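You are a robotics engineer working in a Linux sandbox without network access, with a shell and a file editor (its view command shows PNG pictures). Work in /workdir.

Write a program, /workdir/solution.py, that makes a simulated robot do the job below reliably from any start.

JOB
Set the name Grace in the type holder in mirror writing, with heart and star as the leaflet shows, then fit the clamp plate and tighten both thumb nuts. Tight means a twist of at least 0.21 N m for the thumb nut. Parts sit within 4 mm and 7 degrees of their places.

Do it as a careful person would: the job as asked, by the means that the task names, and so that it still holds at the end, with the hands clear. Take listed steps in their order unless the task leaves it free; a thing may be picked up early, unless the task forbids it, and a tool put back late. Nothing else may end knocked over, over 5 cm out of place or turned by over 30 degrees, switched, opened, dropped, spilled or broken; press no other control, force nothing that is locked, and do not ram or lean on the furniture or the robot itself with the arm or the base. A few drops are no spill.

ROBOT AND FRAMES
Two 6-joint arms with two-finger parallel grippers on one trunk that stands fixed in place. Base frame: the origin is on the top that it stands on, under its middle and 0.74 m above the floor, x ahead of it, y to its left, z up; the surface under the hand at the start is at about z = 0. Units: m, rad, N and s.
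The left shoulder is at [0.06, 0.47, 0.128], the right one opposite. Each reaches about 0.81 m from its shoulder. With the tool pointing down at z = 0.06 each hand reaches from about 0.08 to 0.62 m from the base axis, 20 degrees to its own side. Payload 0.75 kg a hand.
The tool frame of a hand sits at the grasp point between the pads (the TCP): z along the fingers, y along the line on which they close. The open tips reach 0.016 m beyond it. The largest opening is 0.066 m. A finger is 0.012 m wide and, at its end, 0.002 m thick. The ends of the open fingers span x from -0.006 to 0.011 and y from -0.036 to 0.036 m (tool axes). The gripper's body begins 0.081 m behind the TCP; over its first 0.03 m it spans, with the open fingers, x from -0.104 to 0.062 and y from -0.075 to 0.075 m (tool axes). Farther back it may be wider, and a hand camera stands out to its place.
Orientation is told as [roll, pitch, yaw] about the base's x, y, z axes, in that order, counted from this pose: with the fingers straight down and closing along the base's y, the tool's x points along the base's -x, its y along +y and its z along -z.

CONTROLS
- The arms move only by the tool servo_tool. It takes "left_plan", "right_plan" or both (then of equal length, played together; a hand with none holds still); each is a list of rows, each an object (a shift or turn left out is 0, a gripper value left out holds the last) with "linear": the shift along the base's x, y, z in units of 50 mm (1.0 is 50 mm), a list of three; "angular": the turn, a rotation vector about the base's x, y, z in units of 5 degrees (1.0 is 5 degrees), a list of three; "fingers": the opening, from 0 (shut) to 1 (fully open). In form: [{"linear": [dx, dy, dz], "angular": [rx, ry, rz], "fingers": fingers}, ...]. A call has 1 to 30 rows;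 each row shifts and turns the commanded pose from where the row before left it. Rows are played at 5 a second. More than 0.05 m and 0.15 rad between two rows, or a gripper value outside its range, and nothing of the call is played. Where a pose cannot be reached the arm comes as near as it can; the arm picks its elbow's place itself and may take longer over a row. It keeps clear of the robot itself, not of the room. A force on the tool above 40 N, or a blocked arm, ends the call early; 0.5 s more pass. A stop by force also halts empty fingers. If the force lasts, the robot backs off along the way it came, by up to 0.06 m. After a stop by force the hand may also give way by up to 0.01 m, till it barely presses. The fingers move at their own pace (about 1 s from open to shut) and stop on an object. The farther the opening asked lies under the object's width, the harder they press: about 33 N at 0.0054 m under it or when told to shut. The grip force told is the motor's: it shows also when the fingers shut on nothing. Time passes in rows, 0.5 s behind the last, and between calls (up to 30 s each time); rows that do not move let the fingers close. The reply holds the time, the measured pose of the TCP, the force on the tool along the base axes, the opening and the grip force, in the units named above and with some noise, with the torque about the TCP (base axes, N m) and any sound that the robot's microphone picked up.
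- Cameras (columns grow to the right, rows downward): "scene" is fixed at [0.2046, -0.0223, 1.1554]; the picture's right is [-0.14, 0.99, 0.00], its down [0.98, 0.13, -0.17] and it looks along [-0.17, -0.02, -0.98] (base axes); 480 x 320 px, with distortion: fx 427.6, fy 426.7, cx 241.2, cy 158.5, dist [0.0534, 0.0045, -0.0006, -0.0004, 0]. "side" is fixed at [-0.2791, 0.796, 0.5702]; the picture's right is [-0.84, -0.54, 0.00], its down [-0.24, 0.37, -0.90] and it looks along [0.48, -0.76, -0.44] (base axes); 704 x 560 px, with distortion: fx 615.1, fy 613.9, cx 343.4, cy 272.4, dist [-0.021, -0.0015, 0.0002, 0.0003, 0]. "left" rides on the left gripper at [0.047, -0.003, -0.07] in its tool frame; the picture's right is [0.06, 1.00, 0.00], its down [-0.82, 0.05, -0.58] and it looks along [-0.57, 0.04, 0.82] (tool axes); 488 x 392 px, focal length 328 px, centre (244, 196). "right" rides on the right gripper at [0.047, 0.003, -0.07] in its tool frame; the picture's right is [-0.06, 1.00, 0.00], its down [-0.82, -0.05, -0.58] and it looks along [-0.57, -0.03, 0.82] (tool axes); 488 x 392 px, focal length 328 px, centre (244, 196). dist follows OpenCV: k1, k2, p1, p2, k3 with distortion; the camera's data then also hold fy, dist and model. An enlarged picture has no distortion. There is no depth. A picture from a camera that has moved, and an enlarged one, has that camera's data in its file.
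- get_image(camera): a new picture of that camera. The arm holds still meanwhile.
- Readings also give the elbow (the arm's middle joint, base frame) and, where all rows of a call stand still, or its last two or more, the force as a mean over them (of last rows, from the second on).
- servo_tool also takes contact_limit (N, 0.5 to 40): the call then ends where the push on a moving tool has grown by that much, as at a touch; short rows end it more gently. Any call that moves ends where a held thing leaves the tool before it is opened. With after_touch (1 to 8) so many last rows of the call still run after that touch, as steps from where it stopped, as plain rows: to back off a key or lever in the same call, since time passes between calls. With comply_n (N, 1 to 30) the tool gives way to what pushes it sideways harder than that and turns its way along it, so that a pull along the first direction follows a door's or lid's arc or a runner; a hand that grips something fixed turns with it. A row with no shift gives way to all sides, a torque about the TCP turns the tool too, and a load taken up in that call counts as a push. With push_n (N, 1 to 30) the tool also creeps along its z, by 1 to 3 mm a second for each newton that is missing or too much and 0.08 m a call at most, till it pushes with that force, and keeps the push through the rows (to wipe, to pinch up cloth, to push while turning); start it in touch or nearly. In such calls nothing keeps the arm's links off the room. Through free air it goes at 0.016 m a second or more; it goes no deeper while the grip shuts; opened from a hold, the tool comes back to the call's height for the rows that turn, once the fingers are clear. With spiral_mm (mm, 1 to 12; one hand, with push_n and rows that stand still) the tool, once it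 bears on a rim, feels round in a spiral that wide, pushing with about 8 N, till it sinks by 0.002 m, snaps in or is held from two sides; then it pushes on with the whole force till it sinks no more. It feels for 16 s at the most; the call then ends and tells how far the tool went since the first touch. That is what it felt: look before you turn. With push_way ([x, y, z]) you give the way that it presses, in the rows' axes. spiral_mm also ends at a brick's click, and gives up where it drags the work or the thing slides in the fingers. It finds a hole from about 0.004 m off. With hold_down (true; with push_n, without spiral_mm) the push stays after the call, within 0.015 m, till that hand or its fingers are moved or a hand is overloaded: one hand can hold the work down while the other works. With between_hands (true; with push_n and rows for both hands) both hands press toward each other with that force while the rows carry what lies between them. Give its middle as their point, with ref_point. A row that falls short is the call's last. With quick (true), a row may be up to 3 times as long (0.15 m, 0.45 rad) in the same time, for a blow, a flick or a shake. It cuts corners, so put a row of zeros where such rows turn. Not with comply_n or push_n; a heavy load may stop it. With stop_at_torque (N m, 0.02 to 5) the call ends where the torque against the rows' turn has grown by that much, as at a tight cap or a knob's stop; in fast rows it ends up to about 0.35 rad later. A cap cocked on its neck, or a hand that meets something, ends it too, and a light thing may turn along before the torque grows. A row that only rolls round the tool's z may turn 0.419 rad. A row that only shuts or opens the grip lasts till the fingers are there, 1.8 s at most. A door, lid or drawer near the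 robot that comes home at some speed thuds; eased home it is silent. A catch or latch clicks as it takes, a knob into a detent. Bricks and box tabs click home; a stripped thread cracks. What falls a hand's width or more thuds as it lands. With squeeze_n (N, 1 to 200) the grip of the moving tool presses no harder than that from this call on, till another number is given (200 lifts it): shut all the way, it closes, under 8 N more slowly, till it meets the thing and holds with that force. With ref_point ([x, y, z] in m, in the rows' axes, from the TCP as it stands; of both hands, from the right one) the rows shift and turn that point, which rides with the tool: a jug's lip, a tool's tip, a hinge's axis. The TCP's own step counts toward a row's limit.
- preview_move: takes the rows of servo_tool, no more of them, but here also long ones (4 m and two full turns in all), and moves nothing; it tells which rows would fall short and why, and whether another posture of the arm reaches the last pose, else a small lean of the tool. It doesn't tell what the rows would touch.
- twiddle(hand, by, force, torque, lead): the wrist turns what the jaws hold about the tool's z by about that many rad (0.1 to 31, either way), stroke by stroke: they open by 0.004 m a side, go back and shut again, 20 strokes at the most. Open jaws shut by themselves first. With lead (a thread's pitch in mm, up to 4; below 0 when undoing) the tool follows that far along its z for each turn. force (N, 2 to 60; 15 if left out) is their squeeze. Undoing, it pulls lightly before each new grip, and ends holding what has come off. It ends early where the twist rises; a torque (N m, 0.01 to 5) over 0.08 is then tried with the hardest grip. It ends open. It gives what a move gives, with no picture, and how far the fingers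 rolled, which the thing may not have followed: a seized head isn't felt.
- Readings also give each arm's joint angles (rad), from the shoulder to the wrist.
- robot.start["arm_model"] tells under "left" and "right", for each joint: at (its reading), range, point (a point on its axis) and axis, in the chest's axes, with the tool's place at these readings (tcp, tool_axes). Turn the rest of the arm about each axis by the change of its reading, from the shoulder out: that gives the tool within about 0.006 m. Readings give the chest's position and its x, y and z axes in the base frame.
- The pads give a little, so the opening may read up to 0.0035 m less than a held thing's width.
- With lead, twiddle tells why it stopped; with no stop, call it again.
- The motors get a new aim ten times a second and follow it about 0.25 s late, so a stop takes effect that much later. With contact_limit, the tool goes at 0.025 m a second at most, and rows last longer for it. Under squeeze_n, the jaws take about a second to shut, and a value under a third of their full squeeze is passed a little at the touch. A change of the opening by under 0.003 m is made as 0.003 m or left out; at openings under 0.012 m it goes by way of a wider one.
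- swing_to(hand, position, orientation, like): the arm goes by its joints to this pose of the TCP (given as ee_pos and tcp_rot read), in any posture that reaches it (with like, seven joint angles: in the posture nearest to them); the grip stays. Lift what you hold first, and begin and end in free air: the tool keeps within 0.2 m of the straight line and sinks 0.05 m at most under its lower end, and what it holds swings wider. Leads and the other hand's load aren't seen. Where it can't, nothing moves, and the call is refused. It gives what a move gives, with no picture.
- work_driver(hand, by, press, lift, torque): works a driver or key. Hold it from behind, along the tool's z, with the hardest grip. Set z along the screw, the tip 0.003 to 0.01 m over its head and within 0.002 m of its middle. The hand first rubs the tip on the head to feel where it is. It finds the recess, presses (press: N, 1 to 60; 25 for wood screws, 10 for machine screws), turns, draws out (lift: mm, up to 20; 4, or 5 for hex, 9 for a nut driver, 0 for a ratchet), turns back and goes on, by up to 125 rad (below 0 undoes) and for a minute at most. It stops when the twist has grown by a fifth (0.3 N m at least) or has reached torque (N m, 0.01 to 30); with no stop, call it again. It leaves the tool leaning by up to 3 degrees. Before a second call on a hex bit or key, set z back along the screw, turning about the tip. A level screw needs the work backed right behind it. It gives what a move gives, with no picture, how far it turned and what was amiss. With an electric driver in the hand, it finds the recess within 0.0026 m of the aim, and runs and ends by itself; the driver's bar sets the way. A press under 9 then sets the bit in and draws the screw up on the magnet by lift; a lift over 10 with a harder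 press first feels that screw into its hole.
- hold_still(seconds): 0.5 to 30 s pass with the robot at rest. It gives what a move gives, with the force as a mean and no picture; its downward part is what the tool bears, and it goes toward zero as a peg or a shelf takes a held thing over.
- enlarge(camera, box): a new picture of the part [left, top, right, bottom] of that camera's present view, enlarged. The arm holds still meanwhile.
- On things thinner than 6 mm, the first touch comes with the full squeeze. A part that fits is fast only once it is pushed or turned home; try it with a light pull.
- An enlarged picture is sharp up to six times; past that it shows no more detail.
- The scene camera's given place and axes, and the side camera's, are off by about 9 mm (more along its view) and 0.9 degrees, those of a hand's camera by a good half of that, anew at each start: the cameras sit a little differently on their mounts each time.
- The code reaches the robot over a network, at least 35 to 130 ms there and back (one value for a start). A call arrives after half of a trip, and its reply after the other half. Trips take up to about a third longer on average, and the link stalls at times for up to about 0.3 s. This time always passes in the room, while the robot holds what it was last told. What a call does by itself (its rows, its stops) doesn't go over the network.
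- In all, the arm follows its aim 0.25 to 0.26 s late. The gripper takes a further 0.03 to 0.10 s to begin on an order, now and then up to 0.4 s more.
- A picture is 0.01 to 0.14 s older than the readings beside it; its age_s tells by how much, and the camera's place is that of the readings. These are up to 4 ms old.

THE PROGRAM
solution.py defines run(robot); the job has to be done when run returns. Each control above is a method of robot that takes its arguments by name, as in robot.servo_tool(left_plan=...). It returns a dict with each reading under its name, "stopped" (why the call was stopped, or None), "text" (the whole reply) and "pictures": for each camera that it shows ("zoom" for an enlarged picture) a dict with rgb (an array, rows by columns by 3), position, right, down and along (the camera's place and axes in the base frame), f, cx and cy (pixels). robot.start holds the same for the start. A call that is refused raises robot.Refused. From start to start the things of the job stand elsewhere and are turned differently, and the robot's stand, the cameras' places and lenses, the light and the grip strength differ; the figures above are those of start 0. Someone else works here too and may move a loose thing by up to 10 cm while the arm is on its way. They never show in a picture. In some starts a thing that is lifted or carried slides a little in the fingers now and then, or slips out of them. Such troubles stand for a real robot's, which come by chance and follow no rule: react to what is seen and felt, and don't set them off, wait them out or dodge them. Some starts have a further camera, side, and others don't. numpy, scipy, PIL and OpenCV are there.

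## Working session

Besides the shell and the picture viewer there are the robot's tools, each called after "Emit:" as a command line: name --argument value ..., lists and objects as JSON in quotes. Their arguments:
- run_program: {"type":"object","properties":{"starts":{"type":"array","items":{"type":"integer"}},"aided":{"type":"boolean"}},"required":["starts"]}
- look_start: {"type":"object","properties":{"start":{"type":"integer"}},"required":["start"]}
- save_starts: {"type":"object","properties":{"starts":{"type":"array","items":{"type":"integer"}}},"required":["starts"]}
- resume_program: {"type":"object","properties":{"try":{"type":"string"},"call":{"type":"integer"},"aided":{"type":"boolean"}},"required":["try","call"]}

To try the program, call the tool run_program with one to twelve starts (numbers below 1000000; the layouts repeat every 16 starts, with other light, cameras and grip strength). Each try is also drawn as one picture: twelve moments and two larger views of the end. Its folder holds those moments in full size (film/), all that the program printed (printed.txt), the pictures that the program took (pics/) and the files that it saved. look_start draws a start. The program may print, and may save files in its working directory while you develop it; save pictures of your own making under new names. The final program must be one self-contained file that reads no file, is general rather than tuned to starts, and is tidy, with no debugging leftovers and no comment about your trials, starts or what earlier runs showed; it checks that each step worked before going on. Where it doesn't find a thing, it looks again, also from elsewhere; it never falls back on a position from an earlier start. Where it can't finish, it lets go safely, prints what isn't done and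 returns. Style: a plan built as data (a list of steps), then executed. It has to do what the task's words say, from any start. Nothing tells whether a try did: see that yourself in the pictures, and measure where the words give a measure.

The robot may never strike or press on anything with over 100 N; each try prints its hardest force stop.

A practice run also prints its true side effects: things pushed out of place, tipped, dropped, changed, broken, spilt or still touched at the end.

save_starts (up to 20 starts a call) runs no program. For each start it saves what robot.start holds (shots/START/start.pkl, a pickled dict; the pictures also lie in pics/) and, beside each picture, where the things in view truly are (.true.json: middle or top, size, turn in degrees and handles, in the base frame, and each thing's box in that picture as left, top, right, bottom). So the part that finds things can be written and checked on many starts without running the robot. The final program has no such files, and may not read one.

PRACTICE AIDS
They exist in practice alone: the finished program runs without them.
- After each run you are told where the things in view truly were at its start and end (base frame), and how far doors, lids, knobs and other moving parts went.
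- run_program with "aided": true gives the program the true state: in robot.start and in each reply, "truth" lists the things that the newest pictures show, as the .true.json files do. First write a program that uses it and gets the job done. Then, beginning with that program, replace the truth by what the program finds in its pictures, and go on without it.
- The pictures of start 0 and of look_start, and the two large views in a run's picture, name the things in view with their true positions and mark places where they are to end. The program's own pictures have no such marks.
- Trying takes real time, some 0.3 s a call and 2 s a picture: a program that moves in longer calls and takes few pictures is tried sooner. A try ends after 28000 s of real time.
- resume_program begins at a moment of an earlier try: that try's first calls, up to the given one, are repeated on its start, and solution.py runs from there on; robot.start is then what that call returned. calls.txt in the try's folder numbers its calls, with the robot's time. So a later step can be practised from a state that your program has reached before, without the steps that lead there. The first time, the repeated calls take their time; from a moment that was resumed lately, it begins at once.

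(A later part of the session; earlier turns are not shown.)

```bash
cd /workdir && ls . src dev && wc -l src/*.py && cat build.sh
```

```text
.:
__pycache__
build.sh
dev
pics
runs
shots
solution.py
src
start0
tmp

dev:
a1.py
a2.py
a3.py
a4.py
a5.py
a6.py
a7.py
a8.py
a9.py
aid.py
base.py
c1.py
c2.py
c3.py
c4.py
e1.py
e10.py
e11.py
e12.py
e13.py
e14.py
e2.py
e3.py
e4.py
e5.py
e6.py
e7.py
e8.py
e9.py
f1.py
f2.py
f3.py
fake.py
g1.py
g2.py
g3.py
g4.py
g5.py
g6.py
h1.py
h2.py
h3.py
i1.py
j1.py
j2.py
k1.py
kin.py
lay.py
lib.py
mont.py
n1.py
n2.py
n3.py
old_job.txt
p1.py
pick.py
refit.py
resume.py
rig.py
s0.py
s1.py
s2.py
s3.py
s4.py
s5.py
show.py
sl.py
st.py
sub.py
t1.py
t2.py
t3.py
t4.py
t9.py
tail.py
vis0.py

src:
10_geometry.py
20_shapes.py
30_vision.py
40_parts.py
50_map.py
60_arm.py
70_survey.py
80_job.py
   80 src/10_geometry.py
   88 src/20_shapes.py
  169 src/30_vision.py
  142 src/40_parts.py
   86 src/50_map.py
  205 src/60_arm.py
  143 src/70_survey.py
  603 src/80_job.py
 1516 total
#!/bin/sh
# ./build.sh            final program;  ./build.sh dev [extra files]   with logging
cd /workdir
if [ "$1" = dev ]; then shift; cat src/*.py "$@" dev/tail.py > solution.py; else cat src/*.py > solution.py; fi
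python3 -m py_compile solution.py && wc -l solution.py
```

```bash
cd /workdir && cat src/10_geometry.py src/20_shapes.py src/30_vision.py
```

```text
import math
from collections import namedtuple
from contextlib import suppress

import cv2
import numpy as np
from scipy.linalg import block_diag
from scipy.spatial.transform import Rotation

MM = 1e-3
DEG = math.pi / 180
X, Y, Z = np.eye(3)


# ------------------------------------------------------------------ poses (4 x 4 matrices)

def frame(turn=np.eye(3), place=(0, 0, 0)):
    pose = np.eye(4)
    pose[:3, :3], pose[:3, 3] = turn, place
    return pose


def shift(x=0.0, y=0.0, z=0.0):
    return frame(place=(x, y, z))


def spin(axis, angle):
    return frame(Rotation.from_rotvec(np.multiply(axis, angle)).as_matrix())


def level(place, yaw):
    """The pose of something that stands upright."""
    return shift(*place) @ spin(Z, yaw)


def twist(step):
    """The pose made of a shift and a rotation vector."""
    return frame(Rotation.from_rotvec(step[3:]).as_matrix(), step[:3])


def untwist(pose):
    return np.r_[pose[:3, 3], Rotation.from_matrix(pose[:3, :3]).as_rotvec()]


def invert(pose):
    return frame(pose[:3, :3].T, -pose[:3, :3].T @ pose[:3, 3])


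def apply(pose, points):
    return np.asarray(points) @ pose[:3, :3].T + pose[:3, 3]


def gap(start, end):
    """Shift and rotation vector from one pose to another, along the outer axes."""
    return np.r_[end[:3, 3] - start[:3, 3], Rotation.from_matrix(end[:3, :3] @ start[:3, :3].T).as_rotvec()]


def moved(pose, step):
    """The pose after a shift and a turn along the outer axes."""
    return frame(Rotation.from_rotvec(step[3:]).as_matrix() @ pose[:3, :3], pose[:3, 3] + step[:3])


def squared(axes):
    """The rotation matrix nearest to these three axes."""
    u, _, v = np.linalg.svd(np.transpose(axes))
    return u @ v


def yaw_of(pose):
    return math.atan2(pose[1, 0], pose[0, 0])


def unit(vectors):
    return vectors / (np.linalg.norm(vectors, axis=-1, keepdims=True) + 1e-12)


def spread(xyz, rpy):
    """The covariance of a pose, from standard deviations in millimetres and degrees."""
    return np.diag(np.r_[np.multiply(xyz, MM) * np.ones(3), np.multiply(rpy, DEG) * np.ones(3)] ** 2)


# ------------------------------------------------------------------ edge models

# An edge is a row of sample points. Each holds its place, the normals of the two faces that meet there, the mix
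# of colours that rises across it toward the second normal (zero: any change), and whether it shows only as outline.
ANY, DARK, BRIGHT = np.zeros(3), np.ones(3) / 1.7, -np.ones(3) / 1.7
BRASS, GLYPH, INLAY = np.array([(-0.4, -0.4, 0.8), (0, 0, -1), (0.8, 0.6, 0)])


def edge(start, end, first, second, tone, outline, pitch):
    count = max(1, round(math.dist(start, end) / pitch))
    places = np.linspace(start, end, 2 * count + 1)[1::2]
    return np.c_[places, np.tile(np.r_[first, second, tone, outline], (count, 1))]


def sides_of(polygon):
    """Ends and outward normal of each side of a counter-clockwise polygon."""
    for a, b in zip(polygon, np.roll(polygon, -1, axis=0)):
        yield a, b, unit(np.array([b[1] - a[1], a[0] - b[0], 0]))


def rim(polygon, z, tone, pitch, outline=False, face=Z):
    return np.vstack([edge((*a, z), (*b, z), face, out, tone, outline, pitch) for a, b, out in sides_of(polygon)])


def uprights(polygon, low, high, tone, pitch):
    sides = list(sides_of(polygon))
    return np.vstack([edge((*a, low), (*a, high), before[2], out, tone, True, pitch)
                      for before, (a, _, out) in zip(np.roll(np.array(sides, object), 1, axis=0), sides)])


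def prism(polygon, low, high, tone, pitch):
    """The outline of an upright prism."""
    return np.vstack([rim(polygon, high, tone, pitch, True), rim(polygon, low, tone, pitch, True, -Z),
                      uprights(polygon, low, high, tone, pitch)])


def oblong(length, width):
    return np.array([(-1, -1), (1, -1), (1, 1), (-1, 1)]) * (length / 2, width / 2)


def ring(radius, x=0.0, corners=24):
    angles = np.arange(corners) * 2 * math.pi / corners
    return np.c_[x + radius * np.cos(angles), radius * np.sin(angles)]


def block(length, width, low, high, x=0.0, y=0.0):
    return np.array([(x - length / 2, y - width / 2, low), (x + length / 2, y + width / 2, high)])


def walls(outer, inner, low, high):
    """Four blocks round an oblong opening."""
    end, side = (outer[0] - inner[0]) / 2, (outer[1] - inner[1]) / 2
    return ([block(end, outer[1], low, high, x=s * (inner[0] + end) / 2) for s in (-1, 1)]
            + [block(outer[0], side, low, high, y=s * (inner[1] + side) / 2) for s in (-1, 1)])


class Shape:
    """A thing's edges and solid blocks, which lie at `rest` in its own frame.
    `top` is the level at which it is searched for."""

    def __init__(self, edges, blocks=(), top=0.0, grain=MM, rest=np.eye(4)):
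        table = np.vstack(edges)
        self.points, self.tone, self.outline = apply(rest, table[:, :3]), table[:, 9:12], table[:, 12] > 0
        self.first, self.second = (table[:, i:i + 3] @ rest[:3, :3].T for i in (3, 6))
        self.ways = unit(np.cross(self.first, self.second))
        self.blocks, self.top, self.grain, self.rest = np.reshape(blocks, (-1, 2, 3)), top, grain, rest
        self.radius = np.linalg.norm(self.points[:, :2], axis=1).max()

    def hides(self, pose, points, eye=(0, 0, 0)):
        """Which points lie behind the thing, or in it, when it has this pose."""
        points, eye = (apply(invert(pose @ self.rest), each) for each in (points, eye))
        ray = np.where(abs(eye - points) < 1e-9, 1e-9, eye - points)[:, None]
        low, high = ((self.blocks[:, side] + inset - points[:, None]) / ray for side, inset in ((0, 0.15 * MM), (1, -0.15 * MM)))
        enter, leave = np.minimum(low, high).max(2), np.maximum(low, high).min(2)
        return ((enter < leave) & (leave > 0) & (enter < 1)).any(1)

    def visible(self, eye):
        """The indices of the edge points that show from the eye."""
        ray = eye - self.points
        one, two = (self.first * ray).sum(1) > 0, (self.second * ray).sum(1) > 0
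        index = np.flatnonzero(np.where(self.outline, one != two, one | two))
        return index[~self.hides(np.eye(4), self.points[index], eye)]


def tipped(points, angle):
    """The pose of a thing made of these points that is turned about its y and touches the ground."""
    return shift(z=-apply(spin(Y, angle), points)[:, 2].min()) @ spin(Y, angle)

# ------------------------------------------------------------------ pictures

Fit = namedtuple("Fit", "pose share count information")


class View:
    """One picture as a pinhole camera. Poses given to it are in that camera's frame."""

    def __init__(self, shot):
        self.rgb, self.focal = shot["rgb"], shot["f"]
        self.centre = np.array([shot["cx"], shot["cy"]]) - 0.5
        if "dist" in shot:
            lens = [np.array([[shot["f"], 0, self.centre[0]], [0, f, self.centre[1]], [0, 0, 1]])
                    for f in (shot["fy"], shot["f"])]
            self.rgb = cv2.undistort(self.rgb, lens[0], np.array(shot["dist"], float), None, lens[1])
        self.told = frame(squared([shot["right"], shot["down"], shot["along"]]), shot["position"])
        self.image = cv2.GaussianBlur(self.rgb.astype(np.float32), (0, 0), 0.8)
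        self.clear = np.zeros(self.rgb.shape[:2], np.uint8)
        self.clear[3:-3, 3:-3] = 1

    def project(self, points):
        return points[..., :2] / np.maximum(points[..., 2:], 5 * MM) * self.focal + self.centre

    def blank(self, points):
        """Leave out the part of the picture that a convex body covers."""
        hull = cv2.convexHull(np.clip(self.project(points), -2e4, 2e4).astype(np.int32))
        cv2.fillConvexPoly(self.clear, hull, 0)
        cv2.polylines(self.clear, [hull], True, 0, 7)

    def sample(self, pixels, layer=None):
        pixels = np.clip(pixels, -9, 9999).astype(np.float32)
        return cv2.remap(self.image if layer is None else layer, pixels[..., 0], pixels[..., 1], cv2.INTER_LINEAR)

    def shows(self, pixels):
        cells = np.clip(np.round(pixels), 0, np.array(self.clear.shape[::-1]) - 1).astype(int)
        return self.clear[cells[..., 1], cells[..., 0]] > 0

    def trace(self, shape, pose, screens=()):
        """Index, pixel and outward normal of each edge point of the shape that this picture should show."""
        eye = invert(pose)[:3, 3]
        index = shape.visible(eye)
        points = apply(pose, shape.points[index])
        keep = self.shows(self.project(points))
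        for other, place in screens:
            keep &= ~other.hides(place, points)
        index, points = index[keep], points[keep]
        across = np.cross(shape.points[index] - eye, shape.ways[index])
        across *= np.sign((across * shape.second[index]).sum(1))[:, None]
        return index, self.project(points), unit((across @ pose[:3, :3].T)[:, :2])

    def edges_near(self, pixels, normals, tones, reach):
        """How far along each normal the clearest edge lies, and its strength."""
        steps = np.arange(-reach - 1, reach + 1.1, 0.5)
        line = pixels[:, None] + normals[:, None] * steps[:, None]
        aside = normals[:, None, ::-1] * (1.5, -1.5)
        colours = sum(self.sample(line + k * aside) for k in (-1, 0, 1)) / 3
        rise = colours[:, 2:] - colours[:, :-2]
        strength = np.where(tones.any(1)[:, None], np.einsum("ijk,ik->ij", rise, tones), np.linalg.norm(rise, axis=2))
        strength = strength / (colours.mean((1, 2))[:, None] + 40) * self.shows(line[:, 1:-1])
        before, peak, after = strength[:, :-2], strength[:, 1:-1], strength[:, 2:]
        merit = np.sqrt(np.maximum(peak, 0)) * (peak >= before) * (peak >= after)
        best = np.arange(len(pixels)), (merit * np.exp(-0.5 * (steps[2:-2] / reach) ** 2)).argmax(1)
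        bend = np.minimum(before[best] - 2 * peak[best] + after[best], -1e-9)
        return steps[2:-2][best[1]] + np.clip((before[best] - after[best]) / bend / 4, -0.5, 0.5), merit[best] ** 2

    def flatten(self, plane, size, grain):
        """The picture as it lies on the xy plane of a frame, and where it is clear."""
        corner = plane @ shift(*(1 - np.array(size)) / 2 * grain)
        rays = np.c_[corner[:3, :2] * grain, corner[:3, 3]]
        onto = np.r_[self.focal * rays[:2] + np.outer(self.centre, rays[2]), rays[2:]]
        ahead = np.add.outer(rays[2, 1] * np.arange(size[1]), rays[2, 0] * np.arange(size[0])) > -rays[2, 2]
        blur = 0.4 * grain * self.focal / np.linalg.norm(plane[:3, 3])
        image = cv2.GaussianBlur(self.image, (0, 0), blur) if blur > 0.7 else self.image
        return (cv2.warpPerspective(image, onto, size, flags=cv2.WARP_INVERSE_MAP | cv2.INTER_LINEAR),
                (cv2.warpPerspective(self.clear, onto, size, flags=cv2.WARP_INVERSE_MAP) > 0) & ahead)


FAINTEST_EDGE = 0.018


def fit(shape, view, guess, doubt, screens=(), reach=1.5 * MM, start=None):
    """Lay the shape's edges on those of the picture. `doubt` is the guess's covariance along the shape's own axes;
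    `screens` are (shape, pose) pairs of things that may stand in front; `reach` is how far off the start may be."""
    pose, firmness = guess if start is None else start, np.linalg.inv(doubt)
    for stage in (1, 0.6, 0.35, 0.2, 0.1, 0):
        index, pixels, normals = view.trace(shape, pose, screens)
        if len(index) < 12:
            return Fit(guess, 0.0, 0, np.zeros((6, 6)))
        own = shape.points[index]
        span = np.clip(stage * reach * view.focal / np.median(apply(pose, own)[:, 2]), 2, 30)
        offset, strength = view.edges_near(pixels, normals, shape.tone[index], round(span))
        lines = (normals * (pixels - view.centre)).sum(1) + offset
        weight = (strength > FAINTEST_EDGE) * np.minimum(strength / (4 * FAINTEST_EDGE), 1)
        for narrowing in (1, 0.6, 0.4, 0.3):
            points = apply(pose, own)
            along = (normals * points[:, :2]).sum(1) * view.focal / points[:, 2]
            slope = np.c_[normals * view.focal, -along] / points[:, 2:] @ pose[:3, :3]
            slope, miss = np.c_[slope, np.cross(own, slope)], lines - along
            trust = weight / (1 + (miss / (narrowing * span)) ** 2) ** 2 * min(1, 100 / len(own)) / (span / 2) ** 2
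            information = slope.T * trust @ slope
            pull = slope.T @ (trust * miss) - firmness @ untwist(invert(guess) @ pose)
            pose = pose @ twist(np.linalg.solve(information + firmness, pull))
    count = int(((abs(miss) < 1) & (weight > 0)).sum())
    return Fit(pose, count / len(index), count, information)


def edge_maps(colours, clear):
    """Direction of the edges in a flattened picture: as rise of brightness, and doubled for edges of any kind."""
    gx, gy = (cv2.Sobel(np.log(colours + 20), cv2.CV_32F, *order) / 8 for order in ((1, 0), (0, 1)))
    rise = np.dstack([gx.mean(2), gy.mean(2)])
    doubled = np.dstack([(gx * gx - gy * gy).mean(2), (2 * gx * gy).mean(2)])
    maps = np.dstack([rise / (np.linalg.norm(rise, axis=2, keepdims=True) + 0.04),
                      doubled / (np.linalg.norm(doubled, axis=2, keepdims=True) + 0.02 ** 2)])
    return maps * cv2.erode(clear.astype(np.uint8), np.ones((3, 3), np.uint8))[..., None]


def search(shape, view, guess, radius, variants, screens=(), keep=4):
    """The poses that match best when the variants of the guess slide over its plane by up to the radius."""
    plane = guess @ shift(z=shape.top)
    half = math.ceil(1.15 * shape.radius / shape.grain)
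    slide = math.ceil(radius / shape.grain)
    maps = edge_maps(*view.flatten(plane, (2 * (half + slide) + 1,) * 2, shape.grain))
    eye, peaks = invert(plane)[:3, 3], []
    for pose in variants:
        index = shape.visible(invert(pose)[:3, 3])
        index = index[shape.points[index, 2] > shape.top - 0.3 * shape.radius]
        for other, place in screens:
            index = index[~other.hides(place, apply(pose, shape.points[index]))]
        onto = invert(plane) @ pose
        rays = apply(onto, shape.points[index]) - eye
        across = np.cross(rays, shape.ways[index] @ onto[:3, :3].T)
        nx, ny = unit(across[:, :2] * np.sign((across * (shape.second[index] @ onto[:3, :3].T)).sum(1))[:, None]).T
        sign = np.sign(shape.tone[index].sum(1))
        marks = np.c_[sign * nx, sign * ny, (sign == 0) * (nx * nx - ny * ny), (sign == 0) * 2 * nx * ny]
        cells = np.round((eye - rays * eye[2] / rays[:, 2:])[:, :2] / shape.grain).astype(int) + half
        inside = ((cells >= 0) & (cells <= 2 * half)).all(1)
        stencil = np.zeros((2 * half + 1, 2 * half + 1, 4), np.float32)
        np.add.at(stencil, (cells[inside, 1], cells[inside, 0]), marks[inside] / max(len(index), 1))
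        scores = cv2.matchTemplate(maps, cv2.GaussianBlur(stencil, (0, 0), 0.7), cv2.TM_CCORR)
        for _ in range(2):
            _, score, _, cell = cv2.minMaxLoc(scores)
            peaks.append((score, plane @ shift(*(np.subtract(cell, slide) * shape.grain)) @ onto))
            cv2.circle(scores, cell, 4, -1, -1)
    return sorted(peaks, key=lambda peak: -peak[0])[:keep]


def variants_of(shape, guess, turn, roll, rise):
    """The guess turned about its z and its x, and moved along the line of sight, by up to these amounts."""
    def steps(limit, step):
        count = math.ceil(limit / step - 0.5)
        return np.linspace(-limit, limit, 2 * count + 1) if count > 0 else [0.0]
    fineness = 2.2 * shape.grain / shape.radius
    top = apply(guess, shape.top * Z)
    return [shift(*(unit(top) * depth)) @ guess @ spin(Z, yaw) @ spin(X, tilt) for yaw in steps(turn, fineness)
            for tilt in steps(roll, 13 * DEG) for depth in steps(rise, 2 * fineness * np.linalg.norm(top))]


def locate(shape, view, guess, doubt, screens=()):
    """The best fit of the shape anywhere that the doubt about the guess allows."""
    sigma = np.sqrt(np.diag(doubt))
    radius, reach = 3 * np.linalg.norm(sigma[:3]) / 1.4, 2.5 * shape.grain
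    if radius <= reach:
        return fit(shape, view, guess, doubt, screens, radius)
    variants = variants_of(shape, guess, min(2.5 * sigma[5], math.pi), 2 * sigma[3], 2 * sigma[2])
    starts = [guess] + [pose for _, pose in search(shape, view, guess, radius, variants, screens)]
    fits = [fit(shape, view, guess, doubt, screens, reach, start) for start in starts]
    fits += [fit(shape, view, guess, doubt, screens, reach, found.pose) for found in fits if found.share > 0.4]
    return max(fits, key=lambda found: found.count)
```

```bash
cd /workdir && cat src/40_parts.py src/50_map.py
```

```text
# ------------------------------------------------------------------ the parts

# Each type's face seen from above, in tenths of a millimetre: the outline, then its holes.
GLYPHS = {
    "A": "-16,82 -68,-67 -70,-69 -80,-72 -80,-81 -16,-82 -13,-79 -15,-72 -31,-69 -17,-30 -15,-28 37,-28 40,-29 "
         "52,-69 34,-72 34,-82 42,-82 80,-82 80,-72 69,-69 68,-66 16,81 / 10,54 13,51 33,-10 34,-14 -10,-14 "
         "-12,-12",
    "B": "66,82 -18,82 -36,77 -46,70 -51,64 -55,52 -55,33 -46,16 -30,6 -43,3 -58,-6 -65,-21 -66,-35 -64,-51 "
         "-59,-61 -49,-72 -36,-78 -16,-82 66,-80 66,-74 65,-71 50,-68 48,66 49,69 65,72 66,75 / 13,-2 15,-8 "
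         "15,-65 11,-67 -17,-67 -25,-60 -30,-50 -32,-29 -29,-17 -24,-9 -13,-2 / -10,67 -1,68 14,68 15,14 13,12 "
         "-4,12 -11,14 -16,18 -20,26 -21,43 -19,59",
    "C": "-64,75 -67,71 -67,38 -65,35 -56,35 -54,59 -39,66 -17,69 0,66 12,60 21,50 28,33 30,17 31,-10 28,-31 "
         "21,-49 8,-62 -6,-68 -29,-68 -50,-61 -55,-56 -59,-32 -61,-30 -69,-31 -69,-71 -54,-76 -35,-80 -4,-82 "
         "21,-77 41,-67 59,-48 69,-20 69,9 66,27 62,41 53,56 37,71 10,81 -25,82",
    "E": "-54,81 -54,43 -52,40 -45,40 -41,65 -38,67 9,68 12,66 12,9 -22,9 -26,25 -35,26 -36,-24 -26,-24 -23,-7 "
         "10,-6 12,-65 10,-68 -45,-67 -47,-64 -53,-36 -62,-36 -61,-80 -59,-82 61,-82 62,-78 62,-72 45,-69 "
         "45,67 62,72 62,80 60,82",
    "G": "-57,73 -57,70 -58,36 -48,36 -45,55 -42,59 -22,68 1,69 15,65 22,60 29,53 36,37 40,18 40,-11 35,-38 "
         "25,-56 13,-65 0,-68 -14,-68 -28,-64 -28,-22 -28,-19 -12,-16 -10,-14 -11,-7 -76,-6 -76,-16 -62,-19 "
         "-62,-71 -34,-79 5,-82 29,-78 50,-67 65,-49 73,-30 75,-14 76,3 73,26 68,41 59,57 40,73 17,81 0,82 "
         "-25,81",
    "K": "82,80 11,82 11,75 13,72 28,69 30,7 -33,68 -22,73 -22,81 -70,81 -70,72 -54,70 -15,31 -7,22 -69,-68 "
         "-82,-72 -82,-81 -35,-82 11,-13 18,-4 30,-15 29,-67 9,-72 9,-82 82,-82 82,-72 65,-69 64,-65 63,68 "
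         "66,69 82,72",
    "R": "73,82 -6,82 -24,77 -39,68 -47,54 -50,40 -49,22 -42,3 -24,-10 -58,-69 -73,-72 -73,-81 -29,-82 5,-17 "
         "8,-13 21,-12 24,-14 24,-67 22,-69 7,-72 6,-80 9,-82 72,-82 72,-72 57,-69 56,67 58,69 72,72 / -8,65 "
         "3,68 22,68 24,66 24,3 21,1 -2,2 -10,7 -15,13 -18,29 -18,47 -15,58",
    "heart": "55,82 33,82 29,81 10,69 0,51 -2,53 -11,69 -30,82 -55,81 -71,69 -77,63 -85,38 -76,10 -57,-14 -12,-59 "
             "0,-79 13,-57 56,-15 77,9 85,39 77,65",
    "star": "-89,20 -87,17 -40,-21 -56,-83 0,-50 55,-82 56,-79 41,-21 89,18 25,25 1,81 -2,78 -25,25",
}
TYPE_FOOT, TYPE_BODY, TYPE_SHOULDER, TYPE_NECK, TYPE_HEIGHT = np.multiply((26, 20.8, 7, 21.2, 23), MM)
HOLDER_SIZE, HOLDER_LEVEL = (231 * MM, 48.4 * MM), 26 * MM
SLOT_SIZE, SLOT_DEPTH = (127 * MM, 27.5 * MM), 8 * MM
STUD_OFFSET, STUD_RADIUS, STUD_HEIGHT = 97.5 * MM, 3 * MM, 16 * MM
PLATE_SIZE, PLATE_WINDOW, PLATE_HEIGHT = (230.7 * MM, 43.7 * MM), (129.6 * MM, 22.7 * MM), 5 * MM
NUT_RADIUS, HUB_RADIUS, NUT_HUB, NUT_HEIGHT = np.multiply((14, 7, 5, 16), MM)
CASE_FLOOR, FINGER_TIP = 5 * MM, 16.75 * MM


def type_shape(glyph):
    """Origin under the foot, x along the row, y toward the top of the letter."""
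    loops = [np.array([corner.split(",") for corner in loop.split()], float) * MM / 10 for loop in glyph.split("/")]
    width = np.ptp(loops[0][:, 0]) + 2.6 * MM
    foot, body = oblong(width, TYPE_FOOT), oblong(width, TYPE_BODY)
    feet = prism(foot, 0, TYPE_SHOULDER, BRASS, MM)
    edges = [rim(loop, TYPE_HEIGHT, GLYPH, MM) for loop in loops]
    edges += [rim(oblong(width - 1.2 * MM, TYPE_BODY - 1.2 * MM), TYPE_NECK, INLAY, MM),
              uprights(body, TYPE_SHOULDER, TYPE_NECK, BRASS, MM),
              feet[(feet[:, 2] < TYPE_SHOULDER) | (abs(feet[:, 1]) > TYPE_BODY / 2)]]
    shape = Shape(edges, [block(width, TYPE_FOOT, 0, TYPE_SHOULDER), block(width, TYPE_BODY, 0, TYPE_NECK)],
                  TYPE_HEIGHT, 0.6 * MM)
    shape.width, shape.loops = width, loops
    return shape


def holder_shape():
    """Origin in the middle of the top face, x toward the handle."""
    edges = [rim(oblong(*HOLDER_SIZE), 0, ANY, 2 * MM), rim(oblong(*SLOT_SIZE)[::-1], 0, ANY, 1.5 * MM)]
    for x in (-STUD_OFFSET, STUD_OFFSET):
        edges.append(uprights(ring(STUD_RADIUS, x), MM, STUD_HEIGHT - MM, ANY, MM))
    cradle, handle = block(244 * MM, 61 * MM, -26 * MM, -10 * MM), block(125 * MM, 22 * MM, -20 * MM, -MM, x=178 * MM)
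    return Shape(edges, walls(HOLDER_SIZE, SLOT_SIZE, -20 * MM, 0) + [cradle, handle], 0, 1.5 * MM)


def plate_shape():
    """Origin in the middle of the lower face, x along its length."""
    sill = rim(oblong(*PLATE_WINDOW)[::-1], 0, DARK, 2 * MM, True, -Z)
    edges = [prism(oblong(*PLATE_SIZE), 0, PLATE_HEIGHT, DARK, 2 * MM), sill[abs(sill[:, 1]) < 10 * MM],
             rim(oblong(*PLATE_WINDOW)[::-1], PLATE_HEIGHT, ANY, 2 * MM)]
    edges += [rim(ring(3.7 * MM, x, 12)[::-1], PLATE_HEIGHT, ANY, 2 * MM) for x in (-STUD_OFFSET, STUD_OFFSET)]
    return Shape(edges, walls(PLATE_SIZE, PLATE_WINDOW, 0, PLATE_HEIGHT), PLATE_HEIGHT, 1.5 * MM)


def nut_drawing():
    """A nut's edges and blocks. Origin under the hub."""
    chamfer = 0.7 * MM
    lobes, low, high = ring(1, corners=36) * np.tile([[NUT_RADIUS], [NUT_RADIUS - chamfer]], (18, 1)), NUT_HUB, NUT_HEIGHT
    edges = [rim(lobes, high - chamfer, -GLYPH, MM, True), rim(lobes, low + chamfer, ANY, MM, True, -Z),
             uprights(ring(NUT_RADIUS - chamfer / 2), low + chamfer, high - chamfer, ANY, MM),
             rim(ring(3.3 * MM)[::-1], high, BRIGHT, MM)]
    blocks = [block(26.6 * MM * math.cos(angle), 26.6 * MM * math.sin(angle), low, high) for angle in (0.3, 0.62, 0.95, 1.27)]
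    return edges, blocks


def fallen_shape(edges, blocks, middle, turn, angle):
    """A thing that was turned about its z and has tipped toward -x. Origin on the ground under the point of its axis
    that lies at `middle`."""
    rest, points = spin(Z, turn) @ shift(z=-middle), np.vstack(edges)[:, :3]
    rest = tipped(apply(rest, points), -angle) @ rest
    return Shape(edges, blocks, apply(rest, points)[:, 2].max() / 2, 0.7 * MM, rest)


def fallen_type(shape, turn, angle):
    foot, body = oblong(shape.width, TYPE_FOOT), oblong(shape.width, TYPE_BODY)
    feet = prism(foot, 0, TYPE_SHOULDER, BRASS, MM)
    edges = [rim(oblong(shape.width - 1.2 * MM, TYPE_BODY - 1.2 * MM), TYPE_NECK, ANY, MM),
             rim(body, TYPE_NECK, ANY, MM, True), uprights(body, TYPE_SHOULDER, TYPE_NECK, BRASS, MM),
             feet[(feet[:, 2] < TYPE_SHOULDER) | (abs(feet[:, 1]) > TYPE_BODY / 2)]]
    return fallen_shape(edges, shape.blocks, 16 * MM, turn, angle)


def fallen_nut(angle):
    edges, blocks = nut_drawing()
    edges += [rim(ring(HUB_RADIUS), 0, ANY, MM, True, -Z), uprights(ring(HUB_RADIUS), 0, NUT_HUB, ANY, MM),
              rim(ring(3.3 * MM)[::-1], 0, BRIGHT, MM, face=-Z)]
    return fallen_shape(edges, blocks + [block(10 * MM, 10 * MM, 0, NUT_HUB)], 10.5 * MM, 0, angle)


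def stud_shape():
    """What shows of a stud above the plate. Origin at its foot."""
    edges = [uprights(ring(STUD_RADIUS), PLATE_HEIGHT + MM, STUD_HEIGHT - 4 * MM, BRIGHT, 0.3 * MM),
             rim(ring(2 * MM), STUD_HEIGHT, ANY, MM)]
    return Shape(edges, (), STUD_HEIGHT, 0.5 * MM)


def finger_shape(opening):
    """The outline of both fingers as their own camera sees it, in the tool's frame."""
    eye, edges = np.array([47, 0, -70]) * MM, []
    for side in (-1, 1):
        for start, end, outward, pitch in (((7, 0, 16.75), (-1, 0, 16.75), -side * Y, 0.5),
                                           ((-3, 0.25, 14.3), (-24.2, 6.15, -44), -side * Y, 2),
                                           ((8.5, 4.2, 12.4), (14.1, 15.9, -15), X + Z, 1.5)):
            a, b = (np.multiply(point, (MM, side * MM, MM)) + side * opening / 2 * Y for point in (start, end))
            normal = unit(np.cross(b - a, eye - a))
            facing = np.cross(normal, unit(b - a))
            edges.append(edge(a, b, facing * np.sign(facing @ (eye - a)), normal * np.sign(normal @ outward),
                              DARK, False, pitch * MM))
    return Shape(edges)


def finger_bodies(opening):
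    """Corners of the convex bodies that make up the fingers, in the tool's frame."""
    blade = [(7.9, 0, 17), (-2.1, 0, 17), (8.3, 3.8, 13.4), (-24, 6, -44), (18, 24, -34), (-24, 30, -44), (18, 6, -40)]
    root = [(x, y, z) for x in (-10, 23) for y in (5, 45) for z in (-37, -50)]
    return [np.multiply(body, (MM, side * MM, MM)) + side * opening / 2 * Y for side in (-1, 1) for body in (blade, root)]


TYPES = {name: type_shape(glyph) for name, glyph in GLYPHS.items()}
HOLDER, PLATE, NUT, STUD = holder_shape(), plate_shape(), Shape(*nut_drawing(), NUT_HEIGHT, 0.8 * MM), stud_shape()


# ------------------------------------------------------------------ the map

# A picture, who took it, where its carrier was read to be, how that reading errs, and the camera's pose on it.
Sight = namedtuple("Sight", "view sensor reading lever mount")


class Map:
    """One Kalman filter over the poses of the things and the errors of the arms and cameras that see them."""

    def __init__(self):
        self.slots, self.poses = {}, {}
        self.errors, self.covariance = np.zeros(0), np.zeros((0, 0))

    def enter(self, name, covariance):
        """Give an entry this uncertainty, untied from all the others."""
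        if name not in self.slots:
            self.slots[name] = len(self.errors) + np.arange(len(covariance))
            self.errors = np.r_[self.errors, np.zeros(len(covariance))]
            self.covariance = block_diag(self.covariance, covariance)
        self.fade(name, 0, covariance)

    def fade(self, name, kept, covariance):
        slot = self.slots[name]
        self.errors[slot] *= kept
        self.covariance[slot] *= kept
        self.covariance[:, slot] *= kept
        self.covariance[np.ix_(slot, slot)] += (1 - kept ** 2) * covariance

    def loosen(self, name, covariance):
        self.covariance[np.ix_(self.slots[name], self.slots[name])] += covariance

    def put(self, name, pose, doubt):
        self.poses[name] = pose
        self.enter(name, doubt)

    def put_on(self, base, name, offset, doubt):
        """Enter a thing by its pose on another one, whose uncertainty it shares."""
        self.put(name, self.poses[base] @ offset, doubt)
        carry, back = np.eye(len(self.errors)), invert(offset)
        lever = np.kron(np.eye(2), back[:3, :3])
        lever[:3, 3:] = np.cross(np.eye(3), back[:3, 3]) @ back[:3, :3]
        carry[np.ix_(self.slots[name], self.slots[base])] = lever
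        self.covariance = carry @ self.covariance @ carry.T

    def error_of(self, sensor, lever):
        """How far the truth lies from a reading. The lever holds a matrix for each entry that it depends on."""
        return sum(matrix @ self.errors[self.slots[sensor, part]] for part, matrix in lever.items())

    def carrier(self, sight):
        return moved(sight.reading, self.error_of(sight.sensor, sight.lever))

    def camera(self, sight):
        return self.carrier(sight) @ sight.mount

    def expect(self, name, sight):
        """The thing's pose before the camera, its uncertainty, and how it depends on the entries."""
        pose, carrier = self.poses[name], self.carrier(sight)
        along = np.kron(np.eye(2), pose[:3, :3].T)
        along[:3, 3:] = pose[:3, :3].T @ np.cross(np.eye(3), carrier[:3, 3] - pose[:3, 3])
        slope = np.zeros((6, len(self.errors)))
        slope[:, self.slots[name]] = np.eye(6)
        for part, matrix in sight.lever.items():
            slope[:, self.slots[sight.sensor, part]] = -along @ matrix
        doubt = slope @ self.covariance @ slope.T + spread(0.1, 0.15)
        return invert(carrier @ sight.mount) @ pose, doubt, slope

    def sighted(self, name, sight, pose, doubt):
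        """Enter a thing anew of which a picture shows only the direction and the yaw."""
        camera = self.camera(sight)
        ray = unit(apply(invert(pose), camera[:3, 3]))
        information = block_diag((np.eye(3) - np.outer(ray, ray)) / (2.5 * MM) ** 2, np.diag([0, 0, 1 / (2.5 * DEG) ** 2]))
        self.put(name, pose, doubt + spread((200, 200, 0), (0, 0, 30)))
        self.learn(name, sight, Fit(invert(camera) @ pose, 1.0, 0, information))

    def learn(self, name, sight, found):
        """Take in a fit that was made with the expected pose and its uncertainty."""
        guess, doubt, slope = self.expect(name, sight)
        tie = self.covariance @ slope.T
        self.errors += tie @ np.linalg.solve(doubt, untwist(invert(guess) @ found.pose))
        self.covariance -= tie @ np.linalg.solve(np.eye(6) + found.information @ doubt, found.information) @ tie.T
        self.covariance = (self.covariance + self.covariance.T) / 2
        for thing in self.poses:
            self.poses[thing] = self.poses[thing] @ twist(self.errors[self.slots[thing]])
            self.errors[self.slots[thing]] = 0
```

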